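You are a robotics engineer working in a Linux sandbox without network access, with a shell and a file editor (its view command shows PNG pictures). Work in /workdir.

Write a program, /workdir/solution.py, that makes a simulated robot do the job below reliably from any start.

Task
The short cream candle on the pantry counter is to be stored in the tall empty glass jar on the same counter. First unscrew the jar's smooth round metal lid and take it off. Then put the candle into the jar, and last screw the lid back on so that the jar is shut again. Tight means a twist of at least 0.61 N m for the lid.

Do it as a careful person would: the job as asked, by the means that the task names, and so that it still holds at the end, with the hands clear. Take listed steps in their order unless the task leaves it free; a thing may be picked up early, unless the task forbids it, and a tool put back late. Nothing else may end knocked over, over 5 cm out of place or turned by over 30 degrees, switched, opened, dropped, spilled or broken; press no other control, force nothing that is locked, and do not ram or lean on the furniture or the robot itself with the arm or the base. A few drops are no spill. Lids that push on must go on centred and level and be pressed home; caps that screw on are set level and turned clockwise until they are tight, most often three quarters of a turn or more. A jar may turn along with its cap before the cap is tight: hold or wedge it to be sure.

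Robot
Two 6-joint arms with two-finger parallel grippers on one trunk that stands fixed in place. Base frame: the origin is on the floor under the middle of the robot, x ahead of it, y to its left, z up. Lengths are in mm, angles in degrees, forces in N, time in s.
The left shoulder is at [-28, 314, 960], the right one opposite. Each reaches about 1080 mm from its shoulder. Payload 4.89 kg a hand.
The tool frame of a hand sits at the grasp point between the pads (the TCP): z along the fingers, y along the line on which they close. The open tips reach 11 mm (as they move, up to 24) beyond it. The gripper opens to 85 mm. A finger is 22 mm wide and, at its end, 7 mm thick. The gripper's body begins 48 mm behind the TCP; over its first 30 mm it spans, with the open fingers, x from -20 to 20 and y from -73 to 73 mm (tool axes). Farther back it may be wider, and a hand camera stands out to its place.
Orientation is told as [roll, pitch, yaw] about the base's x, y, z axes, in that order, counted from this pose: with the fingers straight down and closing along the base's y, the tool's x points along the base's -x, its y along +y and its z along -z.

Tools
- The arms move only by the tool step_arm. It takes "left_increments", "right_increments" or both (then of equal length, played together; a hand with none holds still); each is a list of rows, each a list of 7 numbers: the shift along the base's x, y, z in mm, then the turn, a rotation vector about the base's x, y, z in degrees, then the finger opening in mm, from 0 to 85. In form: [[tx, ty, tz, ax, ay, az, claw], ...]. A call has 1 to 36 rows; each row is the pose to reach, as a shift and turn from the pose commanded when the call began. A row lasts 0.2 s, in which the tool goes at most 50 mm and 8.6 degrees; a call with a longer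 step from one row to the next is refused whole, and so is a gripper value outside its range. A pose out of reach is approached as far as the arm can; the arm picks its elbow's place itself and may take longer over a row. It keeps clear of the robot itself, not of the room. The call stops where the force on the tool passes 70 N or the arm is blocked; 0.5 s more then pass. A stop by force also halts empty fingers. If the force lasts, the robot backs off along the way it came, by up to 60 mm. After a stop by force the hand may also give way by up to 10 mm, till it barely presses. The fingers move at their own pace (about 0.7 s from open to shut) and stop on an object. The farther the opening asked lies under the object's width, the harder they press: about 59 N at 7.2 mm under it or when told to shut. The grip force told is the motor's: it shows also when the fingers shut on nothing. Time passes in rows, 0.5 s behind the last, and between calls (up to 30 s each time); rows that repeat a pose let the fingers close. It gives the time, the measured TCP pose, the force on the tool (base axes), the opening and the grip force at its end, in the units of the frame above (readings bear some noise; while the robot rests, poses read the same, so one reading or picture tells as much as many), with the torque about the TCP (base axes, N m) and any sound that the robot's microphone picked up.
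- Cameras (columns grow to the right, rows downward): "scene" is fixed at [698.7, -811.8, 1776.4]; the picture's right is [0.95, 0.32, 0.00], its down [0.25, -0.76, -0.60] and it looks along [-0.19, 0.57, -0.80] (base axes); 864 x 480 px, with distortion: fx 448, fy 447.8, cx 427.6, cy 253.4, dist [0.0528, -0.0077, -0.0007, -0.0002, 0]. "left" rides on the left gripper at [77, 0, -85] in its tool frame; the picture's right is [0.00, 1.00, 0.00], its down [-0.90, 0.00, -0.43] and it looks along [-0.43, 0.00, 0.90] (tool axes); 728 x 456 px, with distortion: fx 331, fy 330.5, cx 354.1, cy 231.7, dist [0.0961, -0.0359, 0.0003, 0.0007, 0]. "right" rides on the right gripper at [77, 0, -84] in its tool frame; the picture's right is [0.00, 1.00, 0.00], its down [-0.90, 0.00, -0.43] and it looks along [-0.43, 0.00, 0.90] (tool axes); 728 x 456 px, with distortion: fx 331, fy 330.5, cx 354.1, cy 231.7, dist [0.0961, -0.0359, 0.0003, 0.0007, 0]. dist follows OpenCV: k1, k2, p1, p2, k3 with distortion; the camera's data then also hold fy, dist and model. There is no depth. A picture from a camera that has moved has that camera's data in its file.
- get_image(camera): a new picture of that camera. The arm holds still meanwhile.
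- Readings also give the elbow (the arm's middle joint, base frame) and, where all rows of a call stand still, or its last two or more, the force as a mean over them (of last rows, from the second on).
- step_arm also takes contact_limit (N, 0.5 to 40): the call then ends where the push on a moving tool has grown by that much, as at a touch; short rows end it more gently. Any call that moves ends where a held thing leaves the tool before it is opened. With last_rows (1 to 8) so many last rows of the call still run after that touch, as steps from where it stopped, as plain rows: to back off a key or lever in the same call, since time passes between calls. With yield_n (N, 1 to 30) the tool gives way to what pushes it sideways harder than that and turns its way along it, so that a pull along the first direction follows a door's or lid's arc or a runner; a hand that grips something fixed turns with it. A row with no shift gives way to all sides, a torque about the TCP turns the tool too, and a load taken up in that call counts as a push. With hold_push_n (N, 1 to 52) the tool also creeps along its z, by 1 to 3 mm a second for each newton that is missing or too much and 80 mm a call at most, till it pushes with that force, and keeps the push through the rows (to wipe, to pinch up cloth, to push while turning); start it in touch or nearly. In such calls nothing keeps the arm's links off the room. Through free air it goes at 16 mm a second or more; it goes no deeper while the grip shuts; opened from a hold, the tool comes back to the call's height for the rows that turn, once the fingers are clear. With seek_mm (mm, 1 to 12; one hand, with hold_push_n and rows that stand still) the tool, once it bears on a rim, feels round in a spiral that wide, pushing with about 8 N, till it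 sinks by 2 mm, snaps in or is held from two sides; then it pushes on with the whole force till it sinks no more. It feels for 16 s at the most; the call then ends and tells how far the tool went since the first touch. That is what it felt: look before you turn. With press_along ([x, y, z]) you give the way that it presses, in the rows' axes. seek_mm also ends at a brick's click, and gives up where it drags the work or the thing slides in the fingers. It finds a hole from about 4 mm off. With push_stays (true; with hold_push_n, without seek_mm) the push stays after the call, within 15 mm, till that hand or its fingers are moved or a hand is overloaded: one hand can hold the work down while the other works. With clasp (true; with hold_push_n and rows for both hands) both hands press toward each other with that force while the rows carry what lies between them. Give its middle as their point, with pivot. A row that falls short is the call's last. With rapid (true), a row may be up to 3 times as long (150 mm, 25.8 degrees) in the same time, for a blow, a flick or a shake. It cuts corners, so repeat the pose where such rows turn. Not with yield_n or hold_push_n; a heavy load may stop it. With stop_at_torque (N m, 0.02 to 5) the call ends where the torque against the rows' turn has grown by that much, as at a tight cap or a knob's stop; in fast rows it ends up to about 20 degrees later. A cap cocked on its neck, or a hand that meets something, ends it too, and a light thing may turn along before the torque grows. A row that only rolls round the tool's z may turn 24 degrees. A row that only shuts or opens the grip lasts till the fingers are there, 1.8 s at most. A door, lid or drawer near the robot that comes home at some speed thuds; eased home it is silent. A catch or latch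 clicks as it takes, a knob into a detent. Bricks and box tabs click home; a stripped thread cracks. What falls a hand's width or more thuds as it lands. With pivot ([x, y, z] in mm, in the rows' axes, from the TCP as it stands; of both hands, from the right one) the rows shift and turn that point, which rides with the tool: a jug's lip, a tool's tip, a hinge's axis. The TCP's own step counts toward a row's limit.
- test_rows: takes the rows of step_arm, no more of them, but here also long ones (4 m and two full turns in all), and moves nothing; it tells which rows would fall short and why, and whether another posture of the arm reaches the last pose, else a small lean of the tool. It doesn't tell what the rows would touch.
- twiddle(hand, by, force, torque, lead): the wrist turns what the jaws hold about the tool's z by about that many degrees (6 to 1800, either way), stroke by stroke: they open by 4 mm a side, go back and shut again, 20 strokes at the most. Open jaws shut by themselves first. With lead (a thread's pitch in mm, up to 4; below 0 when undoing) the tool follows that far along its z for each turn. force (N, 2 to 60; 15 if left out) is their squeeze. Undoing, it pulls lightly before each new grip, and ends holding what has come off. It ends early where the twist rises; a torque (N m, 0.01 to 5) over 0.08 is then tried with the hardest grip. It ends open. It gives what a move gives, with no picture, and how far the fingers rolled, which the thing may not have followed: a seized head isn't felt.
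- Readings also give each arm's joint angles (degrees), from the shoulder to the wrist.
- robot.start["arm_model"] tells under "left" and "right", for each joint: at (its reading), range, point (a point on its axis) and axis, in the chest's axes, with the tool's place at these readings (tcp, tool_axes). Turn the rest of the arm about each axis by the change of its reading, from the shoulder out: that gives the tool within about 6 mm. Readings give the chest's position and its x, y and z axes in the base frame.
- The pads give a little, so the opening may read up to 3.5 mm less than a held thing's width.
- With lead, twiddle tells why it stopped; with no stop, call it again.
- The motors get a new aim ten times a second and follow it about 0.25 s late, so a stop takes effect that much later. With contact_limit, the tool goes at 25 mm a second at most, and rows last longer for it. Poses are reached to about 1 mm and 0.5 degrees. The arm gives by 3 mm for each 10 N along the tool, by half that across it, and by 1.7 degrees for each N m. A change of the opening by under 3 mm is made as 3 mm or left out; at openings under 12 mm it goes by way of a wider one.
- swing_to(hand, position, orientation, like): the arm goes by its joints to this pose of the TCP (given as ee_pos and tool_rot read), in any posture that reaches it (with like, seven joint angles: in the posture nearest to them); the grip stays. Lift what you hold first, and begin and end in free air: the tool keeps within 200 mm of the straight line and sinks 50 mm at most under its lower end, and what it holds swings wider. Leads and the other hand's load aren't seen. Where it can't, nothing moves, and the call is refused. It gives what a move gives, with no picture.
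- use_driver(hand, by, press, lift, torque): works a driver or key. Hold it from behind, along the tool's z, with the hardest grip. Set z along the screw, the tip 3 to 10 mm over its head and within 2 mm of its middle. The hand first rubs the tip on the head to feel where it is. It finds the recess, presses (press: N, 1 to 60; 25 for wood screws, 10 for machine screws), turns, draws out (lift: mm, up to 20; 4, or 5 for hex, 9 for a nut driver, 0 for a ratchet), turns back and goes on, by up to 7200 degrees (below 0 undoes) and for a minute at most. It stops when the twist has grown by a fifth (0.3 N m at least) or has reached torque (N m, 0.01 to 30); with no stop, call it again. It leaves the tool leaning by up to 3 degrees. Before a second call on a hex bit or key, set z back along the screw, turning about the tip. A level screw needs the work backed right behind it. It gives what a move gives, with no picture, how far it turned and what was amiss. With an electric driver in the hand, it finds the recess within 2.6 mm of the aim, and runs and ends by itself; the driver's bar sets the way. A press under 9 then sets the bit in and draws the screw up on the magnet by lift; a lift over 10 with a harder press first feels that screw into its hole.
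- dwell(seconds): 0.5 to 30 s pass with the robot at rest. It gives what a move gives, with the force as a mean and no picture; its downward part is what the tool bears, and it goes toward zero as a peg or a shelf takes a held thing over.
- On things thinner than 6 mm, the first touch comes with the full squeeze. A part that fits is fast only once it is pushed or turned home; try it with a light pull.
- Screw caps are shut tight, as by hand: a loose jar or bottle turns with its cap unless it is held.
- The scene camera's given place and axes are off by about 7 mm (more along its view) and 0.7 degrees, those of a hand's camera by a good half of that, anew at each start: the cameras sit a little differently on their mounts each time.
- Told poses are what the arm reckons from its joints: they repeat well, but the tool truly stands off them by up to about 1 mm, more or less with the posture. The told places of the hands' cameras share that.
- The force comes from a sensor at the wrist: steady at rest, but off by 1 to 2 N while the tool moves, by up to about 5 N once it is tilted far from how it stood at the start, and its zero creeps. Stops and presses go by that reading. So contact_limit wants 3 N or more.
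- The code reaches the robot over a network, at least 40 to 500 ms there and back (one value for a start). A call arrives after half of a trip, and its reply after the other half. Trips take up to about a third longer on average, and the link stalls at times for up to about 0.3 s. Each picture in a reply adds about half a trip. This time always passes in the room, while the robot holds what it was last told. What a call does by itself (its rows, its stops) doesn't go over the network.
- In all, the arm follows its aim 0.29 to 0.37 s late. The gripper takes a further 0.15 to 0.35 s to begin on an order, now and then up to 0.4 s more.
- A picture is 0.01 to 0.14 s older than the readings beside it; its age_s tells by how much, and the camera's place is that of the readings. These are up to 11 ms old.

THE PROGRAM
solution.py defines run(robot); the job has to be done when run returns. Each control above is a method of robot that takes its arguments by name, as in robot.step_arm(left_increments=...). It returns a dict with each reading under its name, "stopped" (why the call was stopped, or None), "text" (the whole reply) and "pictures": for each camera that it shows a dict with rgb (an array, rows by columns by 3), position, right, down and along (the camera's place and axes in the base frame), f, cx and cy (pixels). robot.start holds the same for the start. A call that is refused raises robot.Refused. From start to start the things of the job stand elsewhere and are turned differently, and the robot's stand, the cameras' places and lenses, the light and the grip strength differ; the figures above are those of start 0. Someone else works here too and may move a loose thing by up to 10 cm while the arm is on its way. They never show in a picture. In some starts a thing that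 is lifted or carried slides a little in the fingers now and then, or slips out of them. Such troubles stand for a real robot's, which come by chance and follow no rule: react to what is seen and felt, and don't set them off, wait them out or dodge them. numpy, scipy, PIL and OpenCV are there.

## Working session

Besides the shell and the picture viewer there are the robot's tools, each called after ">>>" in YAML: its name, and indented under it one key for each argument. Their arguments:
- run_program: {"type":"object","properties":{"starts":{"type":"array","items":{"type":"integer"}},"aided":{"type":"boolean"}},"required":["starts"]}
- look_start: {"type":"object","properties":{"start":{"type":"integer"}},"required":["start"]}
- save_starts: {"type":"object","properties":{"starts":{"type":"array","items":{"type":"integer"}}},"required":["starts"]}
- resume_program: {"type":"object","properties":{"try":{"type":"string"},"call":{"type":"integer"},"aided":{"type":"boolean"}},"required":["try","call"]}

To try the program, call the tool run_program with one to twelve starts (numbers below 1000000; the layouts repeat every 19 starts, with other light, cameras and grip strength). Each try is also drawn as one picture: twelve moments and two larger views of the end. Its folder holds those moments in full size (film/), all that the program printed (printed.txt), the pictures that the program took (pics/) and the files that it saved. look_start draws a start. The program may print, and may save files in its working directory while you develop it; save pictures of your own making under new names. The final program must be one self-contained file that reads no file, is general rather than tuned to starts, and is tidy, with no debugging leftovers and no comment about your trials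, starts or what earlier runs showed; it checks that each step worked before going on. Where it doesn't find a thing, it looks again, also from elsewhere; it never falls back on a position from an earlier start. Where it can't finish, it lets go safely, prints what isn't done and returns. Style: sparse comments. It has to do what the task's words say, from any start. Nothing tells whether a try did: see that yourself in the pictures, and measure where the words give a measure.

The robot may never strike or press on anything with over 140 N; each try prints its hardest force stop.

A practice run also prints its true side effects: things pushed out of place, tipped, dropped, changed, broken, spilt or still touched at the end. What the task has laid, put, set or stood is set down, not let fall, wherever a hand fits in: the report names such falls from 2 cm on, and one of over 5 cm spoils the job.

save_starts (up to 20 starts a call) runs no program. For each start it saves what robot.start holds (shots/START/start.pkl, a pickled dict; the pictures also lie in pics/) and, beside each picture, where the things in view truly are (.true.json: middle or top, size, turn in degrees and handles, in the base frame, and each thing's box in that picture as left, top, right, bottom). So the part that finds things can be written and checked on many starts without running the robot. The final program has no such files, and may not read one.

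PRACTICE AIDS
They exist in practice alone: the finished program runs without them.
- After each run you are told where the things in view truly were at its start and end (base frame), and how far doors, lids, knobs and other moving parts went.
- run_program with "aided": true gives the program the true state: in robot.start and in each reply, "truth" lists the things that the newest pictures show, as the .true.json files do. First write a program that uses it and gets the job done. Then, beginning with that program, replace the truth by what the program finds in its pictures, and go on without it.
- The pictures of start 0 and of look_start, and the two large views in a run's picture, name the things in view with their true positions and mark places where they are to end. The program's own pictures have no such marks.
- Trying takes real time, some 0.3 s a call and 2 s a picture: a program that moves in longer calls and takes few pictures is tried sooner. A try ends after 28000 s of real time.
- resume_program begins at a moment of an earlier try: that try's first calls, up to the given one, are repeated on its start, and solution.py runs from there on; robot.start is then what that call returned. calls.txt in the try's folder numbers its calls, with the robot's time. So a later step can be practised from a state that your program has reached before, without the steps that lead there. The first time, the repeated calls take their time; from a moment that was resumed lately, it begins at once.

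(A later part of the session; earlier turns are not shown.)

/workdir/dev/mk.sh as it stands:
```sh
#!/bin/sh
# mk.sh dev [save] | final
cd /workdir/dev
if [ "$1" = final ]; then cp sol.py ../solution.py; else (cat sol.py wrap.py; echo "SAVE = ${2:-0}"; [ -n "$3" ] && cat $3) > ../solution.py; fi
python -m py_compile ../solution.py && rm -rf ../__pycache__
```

```bash
cd /workdir/dev && sed -n 330,900p sol.py
```

```text
        self.mount = np.zeros(3)
        self.space = FreeSpace()
        self.views = []
        self.jar = self.candle = self.lid = self.left_yaw = None

    # Looking and getting about

    def look(self):
        view = View(self.robot.get_image(camera="right")["pictures"]["right"], self.mount)
        if self.right.claw == OPEN:
            self.space.add(view)
        return view

    def lane_point(self, xy):
        """The place in front of the shelf from which xy is reached, passing the jar on xy's side."""
        if xy[0] <= LANE or self.jar is None or distance(xy, self.jar) < 30:
            return np.array(xy, float)
        side = xy[1] - self.jar[1]
        return np.array([LANE, self.jar[1] + np.copysign(max(abs(side), 100), side if abs(side) > 60 else -1)])

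    def travel(self, xy, z, yaw):
        """Takes the right hand over the things on the counter to a place at height z (LOW or more)."""
        hand = self.right
        if hand.position[2] < LOW - 10:
            hand.go_down(z=LOW, pace=30)
        if distance(hand.position[:2], xy) > 30:
            out, back = self.lane_point(hand.position[:2]), self.lane_point(xy)
            if distance(out, hand.position[:2]) > 1:
                hand.go_down(out, LOW, pace=30)
            if hand.position[2] < HIGH - 10:
                hand.go_down(z=HIGH, pace=30)
            hand.go_down(back, max(z, HIGH), yaw, pace=30)
            if distance(back, xy) > 1:
                hand.go_down(z=z)
        hand.go_down(xy, z, yaw, pace=30)

    def survey(self, second_round=False):
        """Yields views along the counter."""
        for y in (130, -130, -390, -650) if second_round else (-520, -260, 0):
            self.travel((690, y) if second_round else (640, y), 1170 if second_round else 1230, 30 * second_round)
            yield self.look()

    def held_jar(self):
        """The jar and the hand that holds it, as discs."""
        return [(self.jar, JAR_RADIUS), *zip(placed(LEFT_OUTLINE, self.jar, self.left_yaw), LEFT_OUTLINE[:, 2])]

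    def best_yaw(self, xy):
        yaws = np.arange(-STROKE_END, STROKE_END + 1, 5)
        gaps = np.array([self.space.gap_for_hand(RIGHT_OUTLINE, xy, yaw, self.held_jar()) for yaw in yaws])
        return yaws[np.argmax(np.minimum(gaps, 25) - 0.03 * abs(yaws))]

    # The jar

    def find_jar(self):
        for second_round in (False, True):
            self.views = list(self.survey(second_round))
            lids = [spot_lid(view, (LID_TOP - 6, LID_TOP + 6), WORK_AREA) for view in self.views]
            for lid in sorted(filter(None, lids), key=lambda lid: -lid.score):
                if self.measure_jar(lid.centre[:2]):
                    return
        raise Trouble("the jar wasn't found")

    def measure_jar(self, xy):
        """Looks at the lid from three poses, which also shows how the camera sits on its mount."""
        for _ in range(3):
            sightings = []
            for yaw in (0, STROKE_END, 0):
                self.jar = xy
                self.travel(xy, LID_TOP + HOVER, yaw)
                view = self.look()
                lid = spot_lid(view, (LID_TOP - 6, LID_TOP, LID_TOP + 6), around(xy, 150))
                if lid is None:
                    break
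                xy = lid.centre[:2]
                sightings.append((view, lid))
            if not sightings:
                return False
            if len(sightings) == 3:
                shift, misfit = fit_mount(sightings)
                if misfit < 1.2:
                    self.mount = self.mount + shift
                    self.views += [view for view, _ in sightings]
                    self.space.note_support(xy, JAR_RADIUS)
                    return True
        return False

    def lid_on_jar(self):
        return spot_lid(self.look(), (LID_TOP + 1,), around(self.jar, 150))

    def jar_stays(self, tolerance):
        lid = self.lid_on_jar()
        return lid is not None and distance(lid.centre[:2], self.jar) < tolerance

    def hold_jar(self):
        for _ in range(4):
            lid = self.lid_on_jar()
            if lid is None:
                self.find_jar()
                continue
            self.jar = lid.centre[:2]
            self.right.go_down(self.jar)
            if self.try_holding_jar():
                return
            self.release_jar()
        raise Trouble("the left hand couldn't take hold of the jar")

    def try_holding_jar(self):
        yaws = np.arange(-50, 1, 5)
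        gaps = np.array([self.space.gap_for_hand(LEFT_OUTLINE, self.jar, yaw) for yaw in yaws])
        self.left_yaw = yaws[np.argmax(np.minimum(gaps, 8) - 0.1 * abs(yaws + 35))]
        ahead = unit(self.left_yaw)
        self.left.go_to([*(self.jar - 220 * ahead), JAR_GRIP], sideways(self.left_yaw))
        for back in (130, 66):
            self.left.go_to([*(self.jar - back * ahead), JAR_GRIP], sideways(self.left_yaw), pace=20)
            if not self.jar_stays(2.5):
                return False
        if self.left.feel_to([*self.jar, JAR_GRIP], pace=4, hold=1, contact_limit=6) or not self.jar_stays(8):
            return False
        self.left.set_claw(SHUT)
        lid = self.lid_on_jar()
        if not self.left.holds(2 * JAR_RADIUS - 1) or lid is None or distance(lid.centre[:2], self.jar) > 8:
            return False
        self.jar = lid.centre[:2]
        return True

    def release_jar(self):
        self.left.set_claw(OPEN)
        ahead = unit(self.left_yaw)
        way = 220 + (self.left.position[:2] - self.jar) @ ahead
        self.left.nudge([*(-min(way, 70) * ahead), 0], pace=6)
        self.left.nudge([*(-max(way - 70, 0) * ahead), 0])

    # The lid

    def grip_lid_on_jar(self, top, yaw):
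        hand = self.right
        hand.go_down(self.jar, yaw=yaw)
        if hand.feel_to([*self.jar, top + LID_GRIP], pace=5, hold=1, contact_limit=8):
            raise Trouble("the fingers met something beside the lid")
        rest = hand.read("ft_torque")[2]
        hand.set_claw(SHUT)
        if not hand.holds(2 * LID_RADIUS):
            raise Trouble("the fingers didn't close on the lid")
        return rest

    def unscrew(self):
        """Turns the lid stroke by stroke till a light pull lifts it; ends holding it."""
        hand, turned, press = self.right, 0, {}
        for _ in range(8):
            rest = self.grip_lid_on_jar(LID_TOP + min(turned * LEAD / 360, 4), -STROKE_END)
            hand.nudge([0, 0, 50 * LEAD / 360], [0, 0, 50], spin=3, hold=2, **press)
            if abs(hand.read("ft_torque")[2] - rest) > 0.5:
                # Still stiff: the jar turns along, so the next try presses it on the counter.
                press = {"hold_push_n": 35}
            else:
                press = {}
                left_over = STROKE_END - hand.yaw
                hand.feel_to(hand.position + [0, 0, left_over * LEAD / 360], [0, 0, STROKE_END])
                turned += 2 * STROKE_END
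            if turned > 200:
                seat = hand.position[2]
                hand.set_claw(ON_LID)
                if not hand.feel_height(seat + 14, force=6, pace=1) and hand.holds(2 * LID_RADIUS):
                    hand.carrying = True
                    return
                hand.nudge([0, 0, seat - hand.position[2]])
            hand.set_claw(OPEN)
            lid = self.lid_on_jar()
            if lid is not None:
                self.jar = lid.centre[:2]
        raise Trouble("the lid didn't come off")

    def parking_place(self, avoid):
        """Place and yaw at which the right hand has most room to set something down."""
        spots = grid((self.space.front, self.space.front + 200, self.jar[1] - 520, self.jar[1] - 100), 10).reshape(-1, 2)
        room = self.space.gap_on_counter(spots) - 55
        for xy in avoid:
            room = np.minimum(room, distance(spots, xy) - 90)
        yaws = np.array([0, 45, STROKE_END, -45])
        gaps = np.array([self.space.gap_for_hand(RIGHT_OUTLINE, spots, yaw, self.held_jar()) for yaw in yaws])
        merit = (np.minimum(np.minimum(gaps, room), 30) - 0.03 * distance(spots, self.jar)
                 - 0.03 * abs(yaws)[:, None] - 3 * (spots[:, 0] > LANE))
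        yaw, spot = np.unravel_index(merit.argmax(), merit.shape)
        return spots[spot], yaws[yaw]

    def set_down(self, xy, yaw, rest):
        """Lowers what the right hand holds till it touches, near height rest, and lets go."""
        hand = self.right
        self.travel(xy, LOW, yaw)
        hand.go_down(z=rest + 70, pace=20)
        hand.feel_height(rest + 12, pace=4) or hand.feel_height(rest - 15, pace=1.5)
        if hand.position[2] > rest + 25:
            return False
        hand.set_claw(OPEN)
        hand.go_down(z=hand.position[2] + 40, pace=15)
        return True

    def park_lid(self):
        avoid = [] if self.candle is None else [self.candle]
        for _ in range(4):
            xy, yaw = self.parking_place(avoid)
            self.lid = xy
            self.travel(xy, LOW, yaw)
            candles = [at for score, at in spot_candle(self.look(), CANDLE_TOP, around(xy, 90)) if score > 0.35]
            if not candles and self.set_down(xy, yaw, COUNTER + LID_HEIGHT + LID_GRIP):
                return
            avoid += candles or [xy]
        raise Trouble("there was no free place for the lid")

    def open_jar(self):
        self.candle = next(iter(self.candle_guesses(self.views)), None)
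        if self.candle is not None:
            self.space.note_support(self.candle, CANDLE_RADIUS)
        self.unscrew()
        try:
            self.park_lid()
        except Slipped:
            self.right.set_claw(OPEN)

    # Taking things from the counter

    def candle_guesses(self, views):
        found = []
        for view in views:
            found += spot_candle(view, CANDLE_TOP, WORK_AREA)
        guesses = []
        for score, xy in sorted(found, key=lambda peak: -peak[0]):
            if score > 0.25 and all(distance(xy, other) > 50 for other in [self.jar, *guesses]):
                guesses.append(xy)
        return guesses

    def see_candle(self, view, box):
        found = [xy for score, xy in spot_candle(view, CANDLE_TOP, box) if score > 0.33 and distance(xy, self.jar) > 50]
        return found[0] if found else None

    def see_loose_lid(self, view, box):
        lid = spot_lid(view, (COUNTER + LID_HEIGHT,), box)
        return lid.centre[:2] if lid else None

    def search(self, see, guess):
        """Where see finds its thing: from above the guess, else from along the counter and round the jar."""
        if guess is not None:
            self.travel(guess, LOW, 0)
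            found = see(self.look(), around(guess, 160))
            if found is not None:
                return found
        for views in (self.survey(), self.views_round_jar(), self.survey(True)):
            for view in views:
                found = see(view, WORK_AREA)
                if found is not None:
                    return found
        return None

    def views_round_jar(self):
        for yaw in (STROKE_END, -STROKE_END):
            self.travel(self.jar, HIGH, yaw)
            yield self.look()

    def line_up(self, see, xy, top):
        """Brings the open fingers just over the thing; tells its last seen place and whether it lies between them."""
        hand = self.right
        self.travel(xy, LOW, self.best_yaw(xy))
        for z in (LOW, top + HOVER, top + HOVER, top + HOVER):
            if z < hand.position[2] - 10:
                hand.go_down(xy, yaw=self.best_yaw(xy))
                if hand.feel_height(z, force=8, pace=5):
                    return xy, False
            found = see(self.look(), around(xy, 160))
            if found is None or distance(found, xy) > 15:
                return xy if found is None else found, False
            xy = found
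            if z < LOW and distance(xy, hand.position[:2]) < 4:
                return xy, True
            hand.go_down(xy)
        return xy, False

    def take(self, name, see, guess, top, grip_height, claw, width):
        """Finds a thing on the counter and closes the right hand on it; tells where it stood."""
        hand = self.right
        for _ in range(6):
            guess = self.search(see, guess)
            if guess is None:
                raise Trouble(f"the {name} wasn't found")
            guess, ready = self.line_up(see, guess, top)
            if ready:
                hand.go_down(guess)
                if not hand.feel_height(grip_height, force=5, pace=3):
                    hand.set_claw(claw)
                    if hand.holds(width):
                        hand.carrying = True
                        return guess
                    hand.set_claw(OPEN)
        raise Trouble(f"the {name} couldn't be picked up")

    # The candle

    def candle_in_jar(self):
        self.travel(self.jar + [0, -77], HIGH - 30, -STROKE_END)
        return any(score > 0.25 for score, _ in spot_candle(self.look(), CANDLE_TOP + 4, around(self.jar, 42)))

    def store_candle(self):
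        hand, grip = self.right, CANDLE_TOP + CANDLE_GRIP
        deepest = JAR_TOP + 24.5
        for _ in range(4):
            self.candle = self.take("candle", self.see_candle, self.candle, CANDLE_TOP, grip, ON_CANDLE, 2 * CANDLE_RADIUS)
            yaw = hand.yaw
            try:
                self.travel(self.jar, HIGH, yaw)
                hand.feel_height(deepest, pace=3)
                if hand.position[2] > deepest + 6:
                    hand.go_down(z=HIGH, pace=15)
                    if not self.set_down(self.candle, yaw, grip):
                        raise Trouble("the candle neither went in nor could be set down")
                    continue
                hand.set_claw(52.0)
                landed = "thud" in self.readings["text"]
                hand.go_down(z=HIGH - 30, pace=15)
            except Slipped:
                landed = False
            hand.set_claw(OPEN)
            if self.candle_in_jar() or landed:
                self.candle = None
                return
        raise Trouble("the candle didn't get into the jar")

    # Shutting the jar

    def held_lid(self):
        face = self.right.position[2] - LID_GRIP
        return spot_lid(self.look(), (face - 4, face + 3), around(self.right.position, 60))

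    def seat_lid(self):
        """Sets the held lid level on the neck; where it won't sit, parks it for a new grip."""
        hand = self.right
        self.travel(self.jar, LID_TOP + 40, STROKE_END)
        hand.set_claw(SHUT)
        for _ in range(3):
            lid = self.held_lid()
            if lid is None or lid.lean > 3.5 or distance(lid.centre, hand.position - [0, 0, LID_GRIP]) > 5:
                break
            in_hand = lid.centre - hand.position
            seated = [*self.jar, LID_TOP + LID_RISE] - in_hand
            hand.go_down(seated[:2], seated[2] + 13, STROKE_END, pace=8)
            hand.settle(seated[:2])
            hand.feel_height(seated[2] - 5, force=3, pace=1)
            if hand.position[2] > seated[2] + 3.5:
                hand.nudge(hold=1, hold_push_n=6, seek_mm=4)
            if sits_on_neck(self.held_lid()):
                hand.set_claw(OPEN)
                return
            hand.feel_height(LID_TOP + 40, force=10)
        hand.set_claw(ON_LID)
        self.park_lid()

    def lift_off_askew_lid(self, lid):
        """Grips a lid that lies askew on the neck across its level diameter, and parks it."""
        hand = self.right
        yaw = np.degrees(np.arctan2(lid.lean_axis[1], lid.lean_axis[0])) % 180 - 90
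        hand.go_down(lid.centre[:2], lid.centre[2] + 40, np.clip(yaw, -STROKE_END, STROKE_END))
        if not hand.feel_height(lid.centre[2] + LID_GRIP, force=3):
            hand.set_claw(ON_LID)
            hand.carrying = hand.holds(2 * LID_RADIUS)
        if not hand.carrying:
            raise Trouble("the lid lies askew on the jar")
        self.park_lid()

    def screw_down(self, top):
        """Turns the seated lid till it is tight; tells the turn made and the twist reached."""
        hand, turned = self.right, 0
        for _ in range(6):
            rest = self.grip_lid_on_jar(max(top - turned * LEAD / 360, LID_TOP), STROKE_END)
            start = hand.yaw
            stopped = hand.nudge(turn=[0, 0, -STROKE_END - start], spin=5, hold_push_n=5, stop_at_torque=0.2)
            twists = [hand.read("ft_torque")[2] - rest]
            stalled = False
            while stopped and twists[-1] < TIGHT and hand.yaw > -STROKE_END - 5 and not stalled:
                hand.nudge(turn=[0, 0, -3], hold=2)
                twists.append(hand.read("ft_torque")[2] - rest)
                stalled = len(twists) > 5 and twists[-1] > TIGHT_ENOUGH and twists[-1] < twists[-5] + 0.05
            turned += start - hand.yaw
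            hand.set_claw(OPEN)
            if twists[-1] >= TIGHT or stalled:
                break
        return turned, twists[-1]

    def check_neck(self):
        """The lid, if it lies on the jar's neck."""
        for yaw in (STROKE_END, 0):
            self.travel(self.jar, LID_TOP + HOVER + 8, yaw)
            lid = spot_lid(self.look(), (LID_TOP + 2, LID_TOP + 10), around(self.jar, 60))
            if lid is not None:
                return lid
        return None

    def shut_jar(self):
        hand, top, lid = self.right, COUNTER + LID_HEIGHT, None
        for _ in range(7):
            try:
                if lid is None:
                    self.lid = self.take("lid", self.see_loose_lid, self.lid, top, top + LID_GRIP + 1, ON_LID, 2 * LID_RADIUS)
                    self.seat_lid()
                else:
                    self.lift_off_askew_lid(lid)
            except Slipped:
                hand.set_claw(OPEN)
            lid = self.check_neck()
            if sits_on_neck(lid):
                break
        else:
            raise Trouble("the lid couldn't be set on the jar")
        self.jar = lid.centre[:2]
        turned, twist = self.screw_down(lid.centre[2])
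        print(f"The lid was turned by {turned:.0f} degrees to a twist of {twist:.2f} N m.")
        hand.go_down(z=LID_TOP + HOVER, pace=10)
        hand.go_down(yaw=0)
        lid = self.lid_on_jar()
        if twist < TIGHT_ENOUGH or not sits_on_neck(lid) or lid.centre[2] > LID_TOP + 2.5:
            raise Trouble("the lid isn't tight")

    # Beginning and end

    def take_stations(self):
        self.left.go_down((430, 330), 1240, 0)
        self.right.go_down((640, -520), 1230, 0)
        self.readings.update(self.robot.swing_to(hand="left", position=[450, 200, 1120], orientation=sideways(-35),
                                                 like=[20, 10, 0, 120, 40, -70, 0]))

    def let_go(self):
        hand = self.right
        if hand.carrying:
            xy, yaw = self.parking_place([xy for xy in (self.candle, self.lid) if xy is not None])
            self.set_down(xy, yaw, CANDLE_TOP if hand.claw == ON_CANDLE else COUNTER + LID_HEIGHT + LID_GRIP)
        hand.set_claw(OPEN)
        if self.left_yaw is not None:
            self.release_jar()
        self.travel((540, -420), 1200, 0)


def sideways(yaw):
    """Roll, pitch and yaw of a hand that points level toward yaw with its camera on top."""
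    return [180.0, 90.0, float(yaw)]


def run(robot):
    job = Job(robot)
    steps = [("getting ready", job.take_stations), ("finding the jar", job.find_jar), ("holding the jar", job.hold_jar),
             ("taking the lid off", job.open_jar), ("putting the candle in", job.store_candle),
             ("screwing the lid on", job.shut_jar)]
    try:
        while steps:
            steps[0][1]()
            steps.pop(0)
        print("The candle is in the jar and the lid is tight.")
    except (Trouble, robot.Refused) as trouble:
        print(f"Stopped, as {trouble}. Not done: {', '.join(name for name, _ in steps)}.")
    try:
        job.let_go()
    except (Trouble, Slipped, robot.Refused) as trouble:
        print(f"The hands couldn't be taken clear: {trouble}")
```

```bash
cd /workdir/dev && cat wrap.py && cat lg.sh && ls /workdir
```

```text
# ---- dev wrapper
import sys, pickle, traceback
_LOG = []
def _log(*a):
    _LOG.append(' '.join(map(str, a)))
    open('log.txt', 'a').write(_LOG[-1] + '\n')
def _r(v, n=1):
    return np.round(np.array(v, float), n).tolist()
class _Spy:
    def __init__(s, r):
        s._r = r; s.start = r.start; s.Refused = r.Refused; s.n = 0; s.T = {}; s.pics = []
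    def __getattr__(s, name):
        def call(**k):
            s.n += 1
            st = [f.name for f in traceback.extract_stack()[:-1] if f.name not in ('nudge', 'feel_to', 'go_to', 'go_down', 'run', '_run', '<module>', '<listcomp>', '_run_code', '_run_module_as_main', 'travel', 'look', 'set_claw', 'feel_height', 'lid_on_jar')][-2:]
            rep = getattr(s._r, name)(**k)
            t = rep.get('truth')
            if t:
                for x in (t['things'] if isinstance(t, dict) else t): s.T[x['name']] = x
            tr = ' '.join('%s%s/%s/%s' % (n[0] if n != 'empty jar' else 'j', [int(v) for v in s.T[n]['centre']], s.T[n].get('yaw'), s.T[n].get('tilt')) for n in ('empty jar', 'lid', 'candle') if n in s.T)
            if name == 'get_image':
                _log(s.n, 'PIC', len(s.pics), '>'.join(st), tr)
                s.pics.append(dict(pic=rep['pictures'][k['camera']], truth=dict(s.T), tag='>'.join(st), n=s.n, cam=k['camera']))
            else:
                h = 'left' if 'left_increments' in k or k.get('hand') == 'left' else 'right'
                extra = [l for l in rep['text'].split('\n') if l and not l.startswith(('left', 'right', 'chest', 'time', 'stopped'))]
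                _log(s.n, h[0].upper(), '>'.join(st), {a: b for a, b in k.items() if 'increments' not in a} or '', 't%.0f' % rep['time_s'], _r(rep[h + '_ee_pos']), _r(rep[h + '_tool_rot']),
                     'F', _r(rep[h + '_ft_force']), 'Mz', rep[h + '_ft_torque'][2], 'w', rep[h + '_gripper_width'], rep[h + '_finger_force'], rep.get('stopped') or '', extra or '')
            return rep
        return call
def _spy(fn, fmt):
    def f(*a, **k):
        r = fn(*a, **k)
        _log('     =', fn.__name__, fmt(r))
        return r
    return f
spot_lid = _spy(spot_lid, lambda l: l and (_r(l.centre), 'lean %.1f score %.0f' % (l.lean, l.score)))
spot_candle = _spy(spot_candle, lambda c: [(round(s, 2), _r(x, 0)) for s, x in c])
fit_mount = _spy(fit_mount, lambda r: (_r(r[0]), '%.2f' % r[1]))
Job.parking_place = _spy(Job.parking_place, str)
_run = run
def run(robot):
    spy = _Spy(robot)
    try:
        _run(spy)
    finally:
        if SAVE: pickle.dump(spy.pics, open('shots.pkl', 'wb'))
#!/bin/sh
# lg.sh run [from] [to]
sed 's/\.0\b//g; s/, /,/g; s/stopped in row/STOP/; s/the force on the tool changed by as much as was asked.*/touch/; s/contact_limit/cl/' /workdir/runs/$1/log.txt | awk -v a=${2:-0} -v b=${3:-9999} '$1+0>0{n=$1+0} n>=a&&n<=b' | cut -c1-${4:-220}
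dev
pics
runs
shots
solution.py
start0
```

```bash
cd /workdir/dev && ./mk.sh dev 1 && wc ../solution.py && ls ../runs && df -h /workdir | tail -1
```

```text
  838  4200 36808 ../solution.py
002_start0
003_start0
004_start0
005_start0
006_start0
007_start0
008_start0
009_start0
010_start0
011_start20
011_start26
011_start27
011_start30
011_start32
011_start34
012_start21
012_start22
012_start23
012_start24
012_start25
012_start28
012_start29
012_start31
012_start33
012_start35
012_start36
012_start37
013_start39
014_start38
014_start40
014_start41
014_start42
014_start43
014_start44
014_start45
014_start46
014_start47
015_start43
016_start43
017_start43
/dev/vda        252G  2.4G   79G   3% /
```

>>> run_program:
  starts: [48,49,50,51,52,53,54,55,56]
  aided: true

```text
start 48: the program ran to its end; ended at 263 s after 135 calls; force stops 0; side effects: none; picture: runs/018_start48/film.png
truly, at the start (base frame, mm): empty jar middle [668.0, -147.0, 962.0], turned -173.0 degrees; candle middle [703.0, -255.0, 901.0], turned 14.0 degrees; lid middle [668.0, -147.0, 1045.0], turned -173.0 degrees; microwave timer dial middle [769.0, 94.0, 1012.0], turned to 0.0 degrees (shut 0.0, open 180.0)
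truly, at the end (base frame, mm): empty jar middle [669.0, -147.0, 962.0], turned -171.0 degrees; candle middle [669.0, -146.0, 905.0], turned 17.0 degrees; lid middle [669.0, -147.0, 1046.0], turned -169.0 degrees; baking cupboard latch middle [595.0, -18.0, 733.0], turned to -0.0 degrees (shut 0.0, open 90.0); microwave start button middle [777.0, 76.0, 949.0], slid to -0.0 (shut 0.0, open 3.0); microwave timer dial middle [769.0, 94.0, 1012.0], turned to 0.0 degrees (shut 0.0, open 180.0); microwave stop button middle [777.0, 113.0, 949.0], slid to -0.0 (shut 0.0, open 3.0); slotted wooden block middle [837.0, -90.0, 975.0], turned -94.0 degrees; bread roll middle [760.0, -545.0, 902.0]; roll pan middle [760.0, -600.0, 885.0], turned -90.0 degrees; bread roll middle [760.0, -655.0, 902.0]; microwave door middle [788.0, 305.0, 987.0], turned to 0.0 degrees (shut 0.0, open 95.0)
truly, parts that move: microwave timer dial turns from 0 (shut) to 180 (open) degrees: 0 at the start, 0 to 0 on the way, 0 at the end; microwave door turns from 0 (shut) to 95 (open) degrees: 0 at the start, 0 to 0 on the way, 0 at the end; microwave stop button slides from 0 (shut) to 3 (open) mm: -0 at the start, -0 to -0 on the way, -0 at the end; microwave start button slides from 0 (shut) to 3 (open) mm: -0 at the start, -0 to -0 on the way, -0 at the end; baking cupboard latch turns from 0 (shut) to 90 (open) degrees: -0 at the start, -0 to -0 on the way, -0 at the end
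The lid was turned by 263 degrees to a twist of 0.96 N m.
The candle is in the jar and the lid is tight.

start 49: the program ran to its end; ended at 286 s after 141 calls; force stops 0; side effects: none; picture: runs/018_start49/film.png
truly, at the start (base frame, mm): empty jar middle [754.0, -309.0, 962.0], turned -154.0 degrees; candle middle [696.0, -461.0, 901.0], turned -89.0 degrees
truly, at the end (base frame, mm): empty jar middle [754.0, -309.0, 962.0], turned -155.0 degrees; candle middle [759.0, -314.0, 905.0], turned -93.0 degrees; lid middle [754.0, -309.0, 1046.0], turned -77.0 degrees; baking cupboard latch middle [645.0, -18.0, 733.0], turned to -0.0 degrees (shut 0.0, open 90.0); slotted wooden block middle [887.0, -90.0, 975.0], turned -94.0 degrees; microwave start button middle [827.0, 76.0, 949.0], slid to -0.0 (shut 0.0, open 3.0); microwave timer dial middle [819.0, 94.0, 1012.0], turned to 0.0 degrees (shut 0.0, open 180.0); microwave stop button middle [827.0, 113.0, 949.0], slid to -0.0 (shut 0.0, open 3.0); bread roll middle [810.0, -545.0, 902.0]
truly, parts that move: microwave timer dial turns from 0 (shut) to 180 (open) degrees: 0 at the start, 0 to 0 on the way, 0 at the end; microwave stop button slides from 0 (shut) to 3 (open) mm: -0 at the start, -0 to -0 on the way, -0 at the end; microwave door turns from 0 (shut) to 95 (open) degrees: 0 at the start, 0 to 0 on the way, 0 at the end; microwave start button slides from 0 (shut) to 3 (open) mm: -0 at the start, -0 to -0 on the way, -0 at the end; baking cupboard latch turns from 0 (shut) to 90 (open) degrees: -0 at the start, -0 to -0 on the way, -0 at the end
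The lid was turned by 264 degrees to a twist of 0.95 N m.
The candle is in the jar and the lid is tight.

start 50: the program ran to its end; ended at 267 s after 136 calls; force stops 0; side effects: none; picture: runs/018_start50/film.png
truly, at the start (base frame, mm): empty jar middle [699.0, 24.0, 962.0], turned 82.0 degrees; candle middle [638.0, -357.0, 901.0], turned -145.0 degrees; lid middle [699.0, 24.0, 1045.0], turned 82.0 degrees
truly, at the end (base frame, mm): empty jar middle [699.0, 24.0, 962.0], turned 82.0 degrees; candle middle [700.0, 24.0, 905.0], turned -156.0 degrees; lid middle [699.0, 24.0, 1046.0], turned 157.0 degrees; microwave stop button middle [776.0, 63.0, 949.0], slid to -0.0 (shut 0.0, open 3.0); microwave timer dial middle [769.0, 44.0, 1012.0], turned to 0.0 degrees (shut 0.0, open 180.0); microwave start button middle [776.0, 26.0, 949.0], slid to -0.0 (shut 0.0, open 3.0); microwave door middle [788.0, 255.0, 987.0], turned to 0.0 degrees (shut 0.0, open 95.0); baking cupboard latch middle [595.0, -68.0, 733.0], turned to -0.0 degrees (shut 0.0, open 90.0); bread roll middle [760.0, -595.0, 902.0]; microwave middle [937.0, 213.0, 989.0], turned -90.0 degrees; toaster browning dial middle [747.0, 514.0, 913.0], turned to 100.0 degrees (shut 0.0, open 250.0); slotted wooden block middle [837.0, -140.0, 975.0], turned -94.0 degrees
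truly, parts that move: microwave door turns from 0 (shut) to 95 (open) degrees: 0 at the start, 0 to 0 on the way, 0 at the end; microwave timer dial turns from 0 (shut) to 180 (open) degrees: 0 at the start, 0 to 0 on the way, 0 at the end; microwave stop button slides from 0 (shut) to 3 (open) mm: -0 at the start, -0 to -0 on the way, -0 at the end; microwave start button slides from 0 (shut) to 3 (open) mm: -0 at the start, -0 to -0 on the way, -0 at the end; baking cupboard latch turns from 0 (shut) to 90 (open) degrees: -0 at the start, -0 to -0 on the way, -0 at the end; toaster browning dial turns from 0 (shut) to 250 (open) degrees: 100 at the start, 100 to 100 on the way, 100 at the end
The lid was turned by 264 degrees to a twist of 0.96 N m.
The candle is in the jar and the lid is tight.

start 51: the program ran to its end; ended at 282 s after 148 calls; force stops 0; side effects: none; picture: runs/018_start51/film.png
truly, at the start (base frame, mm): empty jar middle [658.0, 93.0, 962.0], turned -62.0 degrees; candle middle [727.0, -245.0, 901.0], turned -81.0 degrees; lid middle [658.0, 93.0, 1045.0], turned -62.0 degrees
truly, at the end (base frame, mm): empty jar middle [659.0, 94.0, 962.0], turned -61.0 degrees; candle middle [668.0, 88.0, 905.0], turned -74.0 degrees; lid middle [659.0, 94.0, 1046.0], turned 63.0 degrees; microwave stop button middle [776.0, 113.0, 949.0], slid to -0.0 (shut 0.0, open 3.0); microwave timer dial middle [769.0, 94.0, 1012.0], turned to 0.0 degrees (shut 0.0, open 180.0); microwave door middle [788.0, 305.0, 987.0], turned to 0.0 degrees (shut 0.0, open 95.0); microwave start button middle [776.0, 76.0, 949.0], slid to -0.0 (shut 0.0, open 3.0); baking cupboard latch middle [595.0, -18.0, 733.0], turned to -0.0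 degrees (shut 0.0, open 90.0); bread roll middle [760.0, -545.0, 902.0]; roll pan middle [760.0, -600.0, 885.0], turned -90.0 degrees; bread roll middle [760.0, -655.0, 902.0]; toaster browning dial middle [747.0, 564.0, 913.0], turned to 100.0 degrees (shut 0.0, open 250.0)
truly, parts that move: microwave door turns from 0 (shut) to 95 (open) degrees: 0 at the start, 0 to 0 on the way, 0 at the end; microwave timer dial turns from 0 (shut) to 180 (open) degrees: 0 at the start, 0 to 0 on the way, 0 at the end; microwave stop button slides from 0 (shut) to 3 (open) mm: -0 at the start, -0 to -0 on the way, -0 at the end; microwave start button slides from 0 (shut) to 3 (open) mm: -0 at the start, -0 to -0 on the way, -0 at the end; baking cupboard latch turns from 0 (shut) to 90 (open) degrees: -0 at the start, -0 to -0 on the way, -0 at the end; toaster browning dial turns from 0 (shut) to 250 (open) degrees: 100 at the start, 100 to 100 on the way, 100 at the end
The lid was turned by 264 degrees to a twist of 0.97 N m.
The candle is in the jar and the lid is tight.

start 52: the program ran to its end; ended at 256 s after 134 calls; force stops 0; side effects: none; picture: runs/018_start52/film.png
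truly, at the start (base frame, mm): empty jar middle [659.0, -141.0, 962.0], turned -102.0 degrees; candle middle [757.0, -231.0, 901.0], turned -101.0 degrees; lid middle [659.0, -141.0, 1045.0], turned -102.0 degrees
truly, at the end (base frame, mm): empty jar middle [659.0, -141.0, 962.0], turned -103.0 degrees; candle middle [662.0, -143.0, 905.0], turned -99.0 degrees; lid middle [659.0, -141.0, 1046.0], turned -22.0 degrees; baking cupboard latch middle [595.0, -18.0, 733.0], turned to -0.0 degrees (shut 0.0, open 90.0); microwave timer dial middle [769.0, 94.0, 1012.0], turned to 0.0 degrees (shut 0.0, open 180.0); microwave start button middle [777.0, 76.0, 949.0], slid to -0.0 (shut 0.0, open 3.0); microwave stop button middle [777.0, 113.0, 949.0], slid to -0.0 (shut 0.0, open 3.0); slotted wooden block middle [837.0, -90.0, 975.0], turned -94.0 degrees; bread roll middle [760.0, -545.0, 902.0]; roll pan middle [760.0, -600.0, 885.0], turned -90.0 degrees; bread roll middle [760.0, -655.0, 902.0]; microwave door middle [788.0, 305.0, 987.0], turned to 0.0 degrees (shut 0.0, open 95.0)
truly, parts that move: microwave door turns from 0 (shut) to 95 (open) degrees: 0 at the start, 0 to 0 on the way, 0 at the end; microwave timer dial turns from 0 (shut) to 180 (open) degrees: 0 at the start, 0 to 0 on the way, 0 at the end; microwave stop button slides from 0 (shut) to 3 (open) mm: -0 at the start, -0 to -0 on the way, -0 at the end; microwave start button slides from 0 (shut) to 3 (open) mm: -0 at the start, -0 to -0 on the way, -0 at the end; baking cupboard latch turns from 0 (shut) to 90 (open) degrees: -0 at the start, -0 to -0 on the way, -0 at the end
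The lid was turned by 263 degrees to a twist of 0.97 N m.
The candle is in the jar and the lid is tight.

start 53: the program ran to its end; ended at 292 s after 136 calls; force stops 0; side effects: none; picture: runs/018_start53/film.png
truly, at the start (base frame, mm): empty jar middle [682.0, -240.0, 962.0], turned 152.0 degrees; candle middle [650.0, -487.0, 901.0], turned -40.0 degrees; lid middle [682.0, -240.0, 1045.0], turned 152.0 degrees
truly, at the end (base frame, mm): empty jar middle [683.0, -239.0, 962.0], turned 153.0 degrees; candle middle [683.0, -240.0, 905.0], turned -45.0 degrees; lid middle [683.0, -239.0, 1046.0], turned -128.0 degrees; baking cupboard latch middle [595.0, -18.0, 733.0], turned to -0.0 degrees (shut 0.0, open 90.0); microwave start button middle [777.0, 76.0, 949.0], slid to -0.0 (shut 0.0, open 3.0); microwave timer dial middle [769.0, 94.0, 1012.0], turned to 0.0 degrees (shut 0.0, open 180.0); slotted wooden block middle [837.0, -90.0, 975.0], turned -94.0 degrees; microwave stop button middle [777.0, 113.0, 949.0], slid to -0.0 (shut 0.0, open 3.0); bread roll middle [760.0, -545.0, 902.0]; roll pan middle [760.0, -600.0, 885.0], turned -90.0 degrees; bread roll middle [760.0, -655.0, 902.0]
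truly, parts that move: microwave door turns from 0 (shut) to 95 (open) degrees: 0 at the start, 0 to 0 on the way, 0 at the end; microwave timer dial turns from 0 (shut) to 180 (open) degrees: 0 at the start, 0 to 0 on the way, 0 at the end; microwave stop button slides from 0 (shut) to 3 (open) mm: -0 at the start, -0 to -0 on the way, -0 at the end; microwave start button slides from 0 (shut) to 3 (open) mm: -0 at the start, -0 to -0 on the way, -0 at the end; baking cupboard latch turns from 0 (shut) to 90 (open) degrees: -0 at the start, -0 to -0 on the way, -0 at the end
The lid was turned by 263 degrees to a twist of 0.97 N m.
The candle is in the jar and the lid is tight.

start 54: the program ran to its end; ended at 310 s after 170 calls; force stops 0; side effects: none; picture: runs/018_start54/film.png
truly, at the start (base frame, mm): empty jar middle [662.0, -71.0, 962.0], turned -92.0 degrees; candle middle [708.0, -473.0, 901.0], turned 140.0 degrees; lid middle [662.0, -71.0, 1045.0], turned -92.0 degrees
truly, at the end (base frame, mm): empty jar middle [663.0, -70.0, 962.0], turned -92.0 degrees; candle middle [661.0, -70.0, 905.0], turned 144.0 degrees; lid middle [663.0, -70.0, 1046.0], turned -26.0 degrees; microwave timer dial middle [769.0, 44.0, 1012.0], turned to 0.0 degrees (shut 0.0, open 180.0); baking cupboard latch middle [595.0, -68.0, 733.0], turned to -0.0 degrees (shut 0.0, open 90.0); microwave stop button middle [776.0, 63.0, 949.0], slid to -0.0 (shut 0.0, open 3.0); microwave start button middle [776.0, 26.0, 949.0], slid to -0.0 (shut 0.0, open 3.0); microwave door middle [788.0, 255.0, 987.0], turned to 0.0 degrees (shut 0.0, open 95.0); bread roll middle [760.0, -595.0, 902.0]; slotted wooden block middle [837.0, -140.0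, 975.0], turned -94.0 degrees
truly, parts that move: microwave door turns from 0 (shut) to 95 (open) degrees: 0 at the start, 0 to 0 on the way, 0 at the end; microwave timer dial turns from 0 (shut) to 180 (open) degrees: 0 at the start, 0 to 0 on the way, 0 at the end; microwave stop button slides from 0 (shut) to 3 (open) mm: -0 at the start, -0 to -0 on the way, -0 at the end; microwave start button slides from 0 (shut) to 3 (open) mm: -0 at the start, -0 to -0 on the way, -0 at the end; baking cupboard latch turns from 0 (shut) to 90 (open) degrees: -0 at the start, -0 to -0 on the way, -0 at the end
The lid was turned by 266 degrees to a twist of 0.99 N m.
The candle is in the jar and the lid is tight.

start 55: the program ran to its end; ended at 283 s after 138 calls; force stops 0; side effects: none; picture: runs/018_start55/film.png
truly, at the start (base frame, mm): empty jar middle [689.0, -295.0, 962.0], turned 172.0 degrees; candle middle [759.0, -419.0, 901.0], turned 49.0 degrees; lid middle [689.0, -295.0, 1045.0], turned 172.0 degrees
truly, at the end (base frame, mm): empty jar middle [689.0, -295.0, 962.0], turned 172.0 degrees; candle middle [690.0, -296.0, 905.0], turned 38.0 degrees; lid middle [689.0, -295.0, 1046.0], turned -95.0 degrees; baking cupboard latch middle [595.0, -68.0, 733.0], turned to -0.0 degrees (shut 0.0, open 90.0); microwave start button middle [776.0, 26.0, 949.0], slid to -0.0 (shut 0.0, open 3.0); slotted wooden block middle [837.0, -140.0, 975.0], turned -94.0 degrees; microwave timer dial middle [769.0, 44.0, 1012.0], turned to 0.0 degrees (shut 0.0, open 180.0); microwave stop button middle [776.0, 63.0, 949.0], slid to -0.0 (shut 0.0, open 3.0); bread roll middle [760.0, -595.0, 902.0]
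truly, parts that move: microwave door turns from 0 (shut) to 95 (open) degrees: 0 at the start, 0 to 0 on the way, 0 at the end; microwave timer dial turns from 0 (shut) to 180 (open) degrees: 0 at the start, 0 to 0 on the way, 0 at the end; microwave stop button slides from 0 (shut) to 3 (open) mm: -0 at the start, -0 to -0 on the way, -0 at the end; microwave start button slides from 0 (shut) to 3 (open) mm: -0 at the start, -0 to -0 on the way, -0 at the end; baking cupboard latch turns from 0 (shut) to 90 (open) degrees: -0 at the start, -0 to -0 on the way, -0 at the end
The lid was turned by 265 degrees to a twist of 1.00 N m.
The candle is in the jar and the lid is tight.

start 56: the program ran to its end; ended at 305 s after 137 calls; force stops 0; side effects: none; picture: runs/018_start56/film.png
truly, at the start (base frame, mm): empty jar middle [646.0, 19.0, 962.0], turned -120.0 degrees; candle middle [751.0, -392.0, 901.0], turned 175.0 degrees; lid middle [646.0, 19.0, 1045.0], turned -120.0 degrees
truly, at the end (base frame, mm): empty jar middle [647.0, 20.0, 962.0], turned -119.0 degrees; candle middle [648.0, 19.0, 905.0], turned -179.0 degrees; lid middle [647.0, 20.0, 1046.0], turned -45.0 degrees; microwave timer dial middle [769.0, 94.0, 1012.0], turned to 0.0 degrees (shut 0.0, open 180.0); microwave stop button middle [776.0, 113.0, 949.0], slid to -0.0 (shut 0.0, open 3.0); microwave start button middle [776.0, 76.0, 949.0], slid to -0.0 (shut 0.0, open 3.0); baking cupboard latch middle [595.0, -18.0, 733.0], turned to -0.0 degrees (shut 0.0, open 90.0); microwave door middle [788.0, 305.0, 987.0], turned to 0.0 degrees (shut 0.0, open 95.0); bread roll middle [760.0, -545.0, 902.0]; roll pan middle [760.0, -600.0, 885.0], turned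 -90.0 degrees; bread roll middle [760.0, -655.0, 902.0]; slotted wooden block middle [837.0, -90.0, 975.0], turned -94.0 degrees
truly, parts that move: microwave door turns from 0 (shut) to 95 (open) degrees: 0 at the start, 0 to 0 on the way, 0 at the end; microwave timer dial turns from 0 (shut) to 180 (open) degrees: 0 at the start, 0 to 0 on the way, 0 at the end; microwave stop button slides from 0 (shut) to 3 (open) mm: -0 at the start, -0 to -0 on the way, -0 at the end; microwave start button slides from 0 (shut) to 3 (open) mm: -0 at the start, -0 to -0 on the way, -0 at the end; baking cupboard latch turns from 0 (shut) to 90 (open) degrees: -0 at the start, -0 to -0 on the way, -0 at the end
The lid was turned by 266 degrees to a twist of 1.04 N m.
The candle is in the jar and the lid is tight.
```

```bash
cd /workdir/dev && ./lg.sh 018_start54 60 150 170 | grep -v "^[0-9]* R [a-z_>]* t" | head -90
```

```text
60 R take>line_up  t106 [709.6,-471.5,1085] [-0.2,-0.2,-20.4] F [-0.3,0,0.1] Mz 0 w 85.1 0  
61 R take>line_up {'cl': 8} t111 [709.6,-471.7,955.7] [-0.2,-0.2,-20.4] F [0,0.2,0] Mz 0.03 w 85.1 0  
62 PIC 15 take>line_up j[663,-71,962]/-91/0 l[663,-374,882]/149/0 c[708,-473,901]/140/0
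     = spot_candle [(0.67,[708,-473]),(0.15,[765,-448])]
63 R store_candle>take  t113 [707.9,-473.3,955.1] [-0.2,-0.2,-20.4] F [0.3,0.6,-0.2] Mz 0.04 w 85.1 0  
64 R store_candle>take {'cl': 5} t115 [707.5,-473.3,931] [-0.2,-0.2,-20.4] F [-0.1,0.1,-0.8] Mz 0.04 w 85.1 0.2  
65 R store_candle>take  t118 [707.4,-473.3,931.2] [-0.2,0,-20.4] F [-0.1,0.3,0.3] Mz 0.04 w 38 26.7  
66 R store_candle  t120 [707.5,-473,1084.5] [0.1,0.3,-20.4] F [-0.2,0.6,-0.3] Mz 0.02 w 33.8 0 STOP 7 (right hand): the held thing left the tool; the commanded pose is no
67 R store_candle  t122 [707.6,-473.1,1084.7] [0.1,0.2,-20.4] F [0.1,0.8,0.2] Mz 0.02 w 85.1 0  
68 R store_candle>candle_in_jar  t123 [707.3,-473.2,1139.9] [0.1,0.2,-20.4] F [0.1,0.1,-0.2] Mz 0 w 85.1 0.1  
69 R store_candle>candle_in_jar  t126 [662.8,-147.2,1140.1] [-0.1,0.1,-85] F [-0.2,0.3,-0.2] Mz 0.03 w 85.1 0.1  
70 R store_candle>candle_in_jar  t127 [663.2,-148.1,1109.5] [-0.1,0.1,-85] F [0.2,0.3,0.1] Mz 0.01 w 85.1 0.2  
71 PIC 16 store_candle>candle_in_jar j[663,-71,962]/-91/0 l[663,-374,882]/149/0 c[690,-488,901]/135/0
     = spot_candle []
72 R take>search  t129 [662.9,-148.1,1140.1] [0,-0.4,-85] F [0.2,0,-0.2] Mz 0 w 85.1 0.1  
73 R take>search  t132 [708.1,-473.4,1139.8] [0.3,0.1,0.2] F [-0.7,0.3,-0.3] Mz 0.02 w 85.1 0.1  
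74 R take>search  t133 [708.3,-472.5,1085] [-0.2,0,-0.4] F [-0.3,0.4,0] Mz 0.02 w 85.1 0.1  
75 PIC 17 take>search j[663,-71,962]/-91/0 l[663,-374,882]/149/0 c[690,-488,901]/135/0
     = spot_candle [(0.69,[689,-488])]
76 R take>line_up  t134 [688.3,-487.8,1084.9] [-0.2,-0.1,0.2] F [0.2,-0.2,0.3] Mz 0.02 w 85.1 0  
77 PIC 18 take>line_up j[663,-71,962]/-91/0 l[663,-374,882]/149/0 c[690,-488,901]/135/0
     = spot_candle [(0.68,[690,-488])]
78 R take>line_up  t136 [690.5,-488.2,1084.9] [0.3,0.1,0.1] F [0.2,0.4,0.5] Mz 0.02 w 85.1 0.1  
79 R take>line_up  t137 [689.5,-487.6,1085.7] [-0.2,-0.1,0.1] F [-0.2,0.3,-0.6] Mz 0.02 w 85.1 0  
80 R take>line_up {'cl': 8} t143 [689.7,-488.2,954.6] [-0.2,0,0.1] F [-0.7,-0.1,0.8] Mz 0.02 w 85.1 0  
81 PIC 19 take>line_up j[663,-71,962]/-91/0 l[663,-374,882]/149/0 c[690,-488,901]/135/0
     = spot_candle [(0.66,[691,-488])]
82 R store_candle>take  t144 [691.3,-487.8,954.4] [0.3,0,0.1] F [-0.3,-0.1,0.9] Mz 0.02 w 85.1 0.1  
83 R store_candle>take {'cl': 5} t147 [691.5,-487.7,931.4] [0.3,0.1,0.1] F [-0.3,0.1,0.6] Mz 0.02 w 85.1 0.1  
84 R store_candle>take  t149 [691.5,-487.6,931.4] [0.3,0,0.1] F [-0.6,0.1,0.1] Mz 0.02 w 37.6 21.6  
85 R store_candle  t151 [691.2,-487.8,1084.8] [-0.1,0.1,0.1] F [-0.6,0.4,-0.2] Mz -0.01 w 34.6 0.1 STOP 7 (right hand): the held thing left the tool; the commanded pose i
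86 R store_candle  t152 [691.2,-487.7,1084.8] [-0.2,0.2,0.1] F [-0.8,0.6,0.2] Mz -0.01 w 85.1 0  
87 R store_candle>candle_in_jar  t154 [691.3,-487.8,1139.9] [0.2,0,0.1] F [-0.1,0.1,-0.4] Mz -0.01 w 85.1 0  
88 R store_candle>candle_in_jar  t157 [662.8,-147.1,1140.4] [-0.3,-0.2,-85] F [-0.5,-0.1,-0.6] Mz 0.02 w 85.1 0.1  
89 R store_candle>candle_in_jar  t158 [662.6,-148.2,1109.4] [0.2,-0.1,-85] F [-0.5,0.3,-0.2] Mz 0.03 w 85.1 0  
90 PIC 20 store_candle>candle_in_jar j[663,-71,962]/-91/0 l[663,-374,882]/149/0 c[689,-473,901]/135/0
     = spot_candle []
91 R take>search  t160 [662.3,-148.4,1140.3] [0.1,0.4,-85] F [-0.4,0.4,-0.4] Mz -0.01 w 85.1 0.1  
92 R take>search  t163 [691.2,-488.2,1140.5] [0.1,-0.4,0.1] F [-0.6,0,-0.3] Mz 0.02 w 85.1 0.1  
93 R take>search  t164 [691.3,-487,1084.4] [-0.1,0.1,0.1] F [0.1,0.1,0] Mz 0.03 w 85.1 0.1  
94 PIC 21 take>search j[663,-71,962]/-91/0 l[663,-374,882]/149/0 c[689,-473,901]/135/0
     = spot_candle [(0.69,[687,-473])]
95 R take>line_up  t166 [686.6,-473.4,1085.6] [-0.1,0.1,-10.3] F [0.3,-1.2,0.2] Mz 0.01 w 85.1 0.1  
96 PIC 22 take>line_up j[663,-71,962]/-91/0 l[663,-374,882]/149/0 c[689,-473,901]/135/0
     = spot_candle [(0.68,[689,-472]),(0.16,[625,-325])]
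97 R take>line_up  t167 [689.6,-472.2,1085.3] [-0.1,0.1,-10.2] F [0.2,-0.3,0.1] Mz 0.03 w 85.1 0.2  
98 R take>line_up  t168 [688.5,-472.4,1085.7] [-0.1,0.1,-10.2] F [0.5,-0.1,0] Mz 0.03 w 85.1 0  
99 R take>line_up {'cl': 8} t175 [688.7,-472.2,954.9] [-0.1,0.1,-10.2] F [-0.6,-0.2,0.6] Mz 0.02 w 85.1 0.1  
100 PIC 23 take>line_up j[663,-71,962]/-91/0 l[663,-374,882]/149/0 c[689,-473,901]/135/0
     = spot_candle [(0.59,[689,-472])]
101 R store_candle>take  t176 [688.6,-472.2,954.9] [0.1,-0.4,-10.2] F [0,-0.2,0.2] Mz 0.02 w 85.1 0  
102 R store_candle>take {'cl': 5} t178 [689.2,-472.2,930.8] [0.1,-0.4,-10.2] F [-0.5,1,-0.6] Mz 0.01 w 85.1 0.1  
103 R store_candle>take  t181 [688.9,-471,931] [0,-0.4,-10.1] F [0.2,0.1,0.2] Mz 0.02 w 38 26.5  
104 R store_candle  t183 [688.7,-471.8,1084.8] [0.3,0.1,-10.1] F [0,0.2,-0.9] Mz 0 w 37.6 25.7  
105 R store_candle  t184 [688.7,-471.9,1139.4] [-0.1,-0.1,-10.1] F [0.4,0.7,-1.6] Mz 0 w 37.6 26.4  
106 R store_candle  t188 [662.7,-70,1140.3] [-0.1,-0.1,-10.1] F [-0.4,-0.5,-0.8] Mz 0.04 w 37.6 26.4  
107 R store_candle  t189 [662.8,-71,1140.4] [0.1,0.3,-10.1] F [-0.5,-0.2,-0.3] Mz 0 w 37.6 25.4  
108 R store_candle {'cl': 4} t194 [663.2,-71.2,1073.1] [0.1,0.4,-10.1] F [-0.2,0.5,-1.3] Mz 0.02 w 37.6 25.6  
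109 R store_candle  t196 [663.2,-71.2,1073] [0.1,0.4,-10.1] F [-0.6,0.5,-0.3] Mz 0.02 w 52.4 0.2  ['heard: thud']
110 R store_candle  t198 [662.8,-71.2,1110] [-0.2,-0.4,-10.1] F [-0.5,-0.5,-1.2] Mz 0.01 w 52.4 0.1  
111 R store_candle  t200 [662.8,-71.2,1109.9] [-0.2,-0.3,-10.1] F [-0.9,-0.5,-1.2] Mz 0.02 w 85.1 0.1  
112 R store_candle>candle_in_jar  t201 [663.1,-71.2,1140.2] [0.1,0.3,-10.1] F [0.5,-0.3,0] Mz 0 w 85.1 0.1  
113 R store_candle>candle_in_jar  t204 [663.1,-147,1140.3] [-0.1,-0.2,-84.7] F [-0.1,0.8,-0.4] Mz 0.01 w 85.1 0  
114 R store_candle>candle_in_jar  t205 [662.4,-148.1,1110.1] [-0.1,-0.2,-85.1] F [-0.8,-0.7,0.2] Mz 0.02 w 85.1 0.1  
115 PIC 24 store_candle>candle_in_jar j[663,-71,962]/-91/0 l[663,-374,882]/149/0 c[660,-71,905]/144/0
     = spot_candle [(0.69,[661,-71])]
116 R take>search  t206 [662.3,-148.1,1139.8] [0.4,0.4,-85.1] F [-0.2,0,-0.8] Mz 0.03 w 85.1 0.1  
117 R take>search  t210 [707.9,-290.7,1139.4] [0,-0.2,0] F [-0.2,-0.1,-0.1] Mz 0.02 w 85.1 0.2  
118 R take>search  t211 [707.9,-290.7,1086.1] [-0.1,0.2,0] F [-0.1,0.1,0.2] Mz 0.03 w 85.1 0  
119 PIC 25 take>search j[663,-71,962]/-91/0 l[663,-374,882]/149/0 c[660,-71,905]/144/0
     = spot_lid ([662.8,-373.9,886.1],'lean 3.1 score 77')
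120 R take>line_up  t212 [708,-290.6,1139.1] [-0.1,0,0] F [-0.2,-0.3,-0.1] Mz 0 w 85.1 0.1  
121 R take>line_up  t214 [662.5,-373.8,1140.3] [-0.1,-0.1,0] F [0,-0.6,-1] Mz 0.04 w 85.1 0  
122 R take>line_up  t215 [662.9,-373.8,1084.9] [-0.1,0,0] F [-0.6,-0.2,0.4] Mz 0.03 w 85.1 0  
123 PIC 26 take>line_up j[663,-71,962]/-91/0 l[663,-374,882]/149/0 c[660,-71,905]/144/0
     = spot_lid ([662.9,-373.4,887.8],'lean 1.3 score 83')
124 R take>line_up  t217 [662.9,-373.9,1085] [0.4,0.1,0] F [0.1,0.3,-0.1] Mz 0.01 w 85.1 0  
125 R take>line_up  t218 [662.4,-372.7,1084.8] [-0.1,0,0] F [0.5,0,-0.1] Mz 0.02 w 85.1 0  
126 R take>line_up {'cl': 8} t225 [663.1,-372.9,917.5] [-0.1,0,0] F [0.2,0.2,0.1] Mz 0 w 85.1 0.1  
127 PIC 27 take>line_up j[663,-71,962]/-91/0 l[663,-374,882]/149/0 c[660,-71,905]/144/0
     = spot_lid ([663.1,-374.2,888.5],'lean 0.5 score 82')
128 R shut_jar>take  t227 [663.1,-373.8,917.5] [-0.1,0,0] F [-0.3,0.1,0.3] Mz 0.02 w 85.1 0.1  
129 R shut_jar>take {'cl': 5} t229 [663.2,-373.9,894.6] [-0.1,0,0] F [0,0.2,0.1] Mz 0.01 w 85.1 0.1  
130 R shut_jar>take  t231 [663.1,-373.8,894.8] [-0.1,0,0] F [0,0.2,0] Mz 0.02 w 66.9 16.8  
131 R shut_jar>seat_lid  t233 [662.5,-373.8,1084.9] [-0.1,0,0] F [-0.2,0.2,-0.1] Mz -0.04 w 66.9 16.6  
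132 R shut_jar>seat_lid  t235 [662.6,-373.8,1139.4] [-0.1,-0.1,0] F [0.3,0.3,-0.5] Mz 0.01 w 66.9 16.7  
133 R shut_jar>seat_lid  t238 [663,-70.5,1140.5] [0.2,-0.1,84.8] F [-0.5,-0.3,-0.3] Mz 0.03 w 66.5 15.9  
134 R shut_jar>seat_lid  t239 [662.7,-70.9,1091.3] [0.1,0.3,85.3] F [-0.4,0.2,-0.1] Mz 0.03 w 66.5 16.1  
135 R shut_jar>seat_lid  t241 [662.8,-71,1091.3] [0.1,0.3,85.3] F [-0.3,-0.4,0] Mz 0.03 w 66.5 52.7  
136 PIC 28 seat_lid>held_lid j[663,-71,962]/-91/0 l[663,-72,1079]/-123/0 c[660,-71,905]/144/0
```

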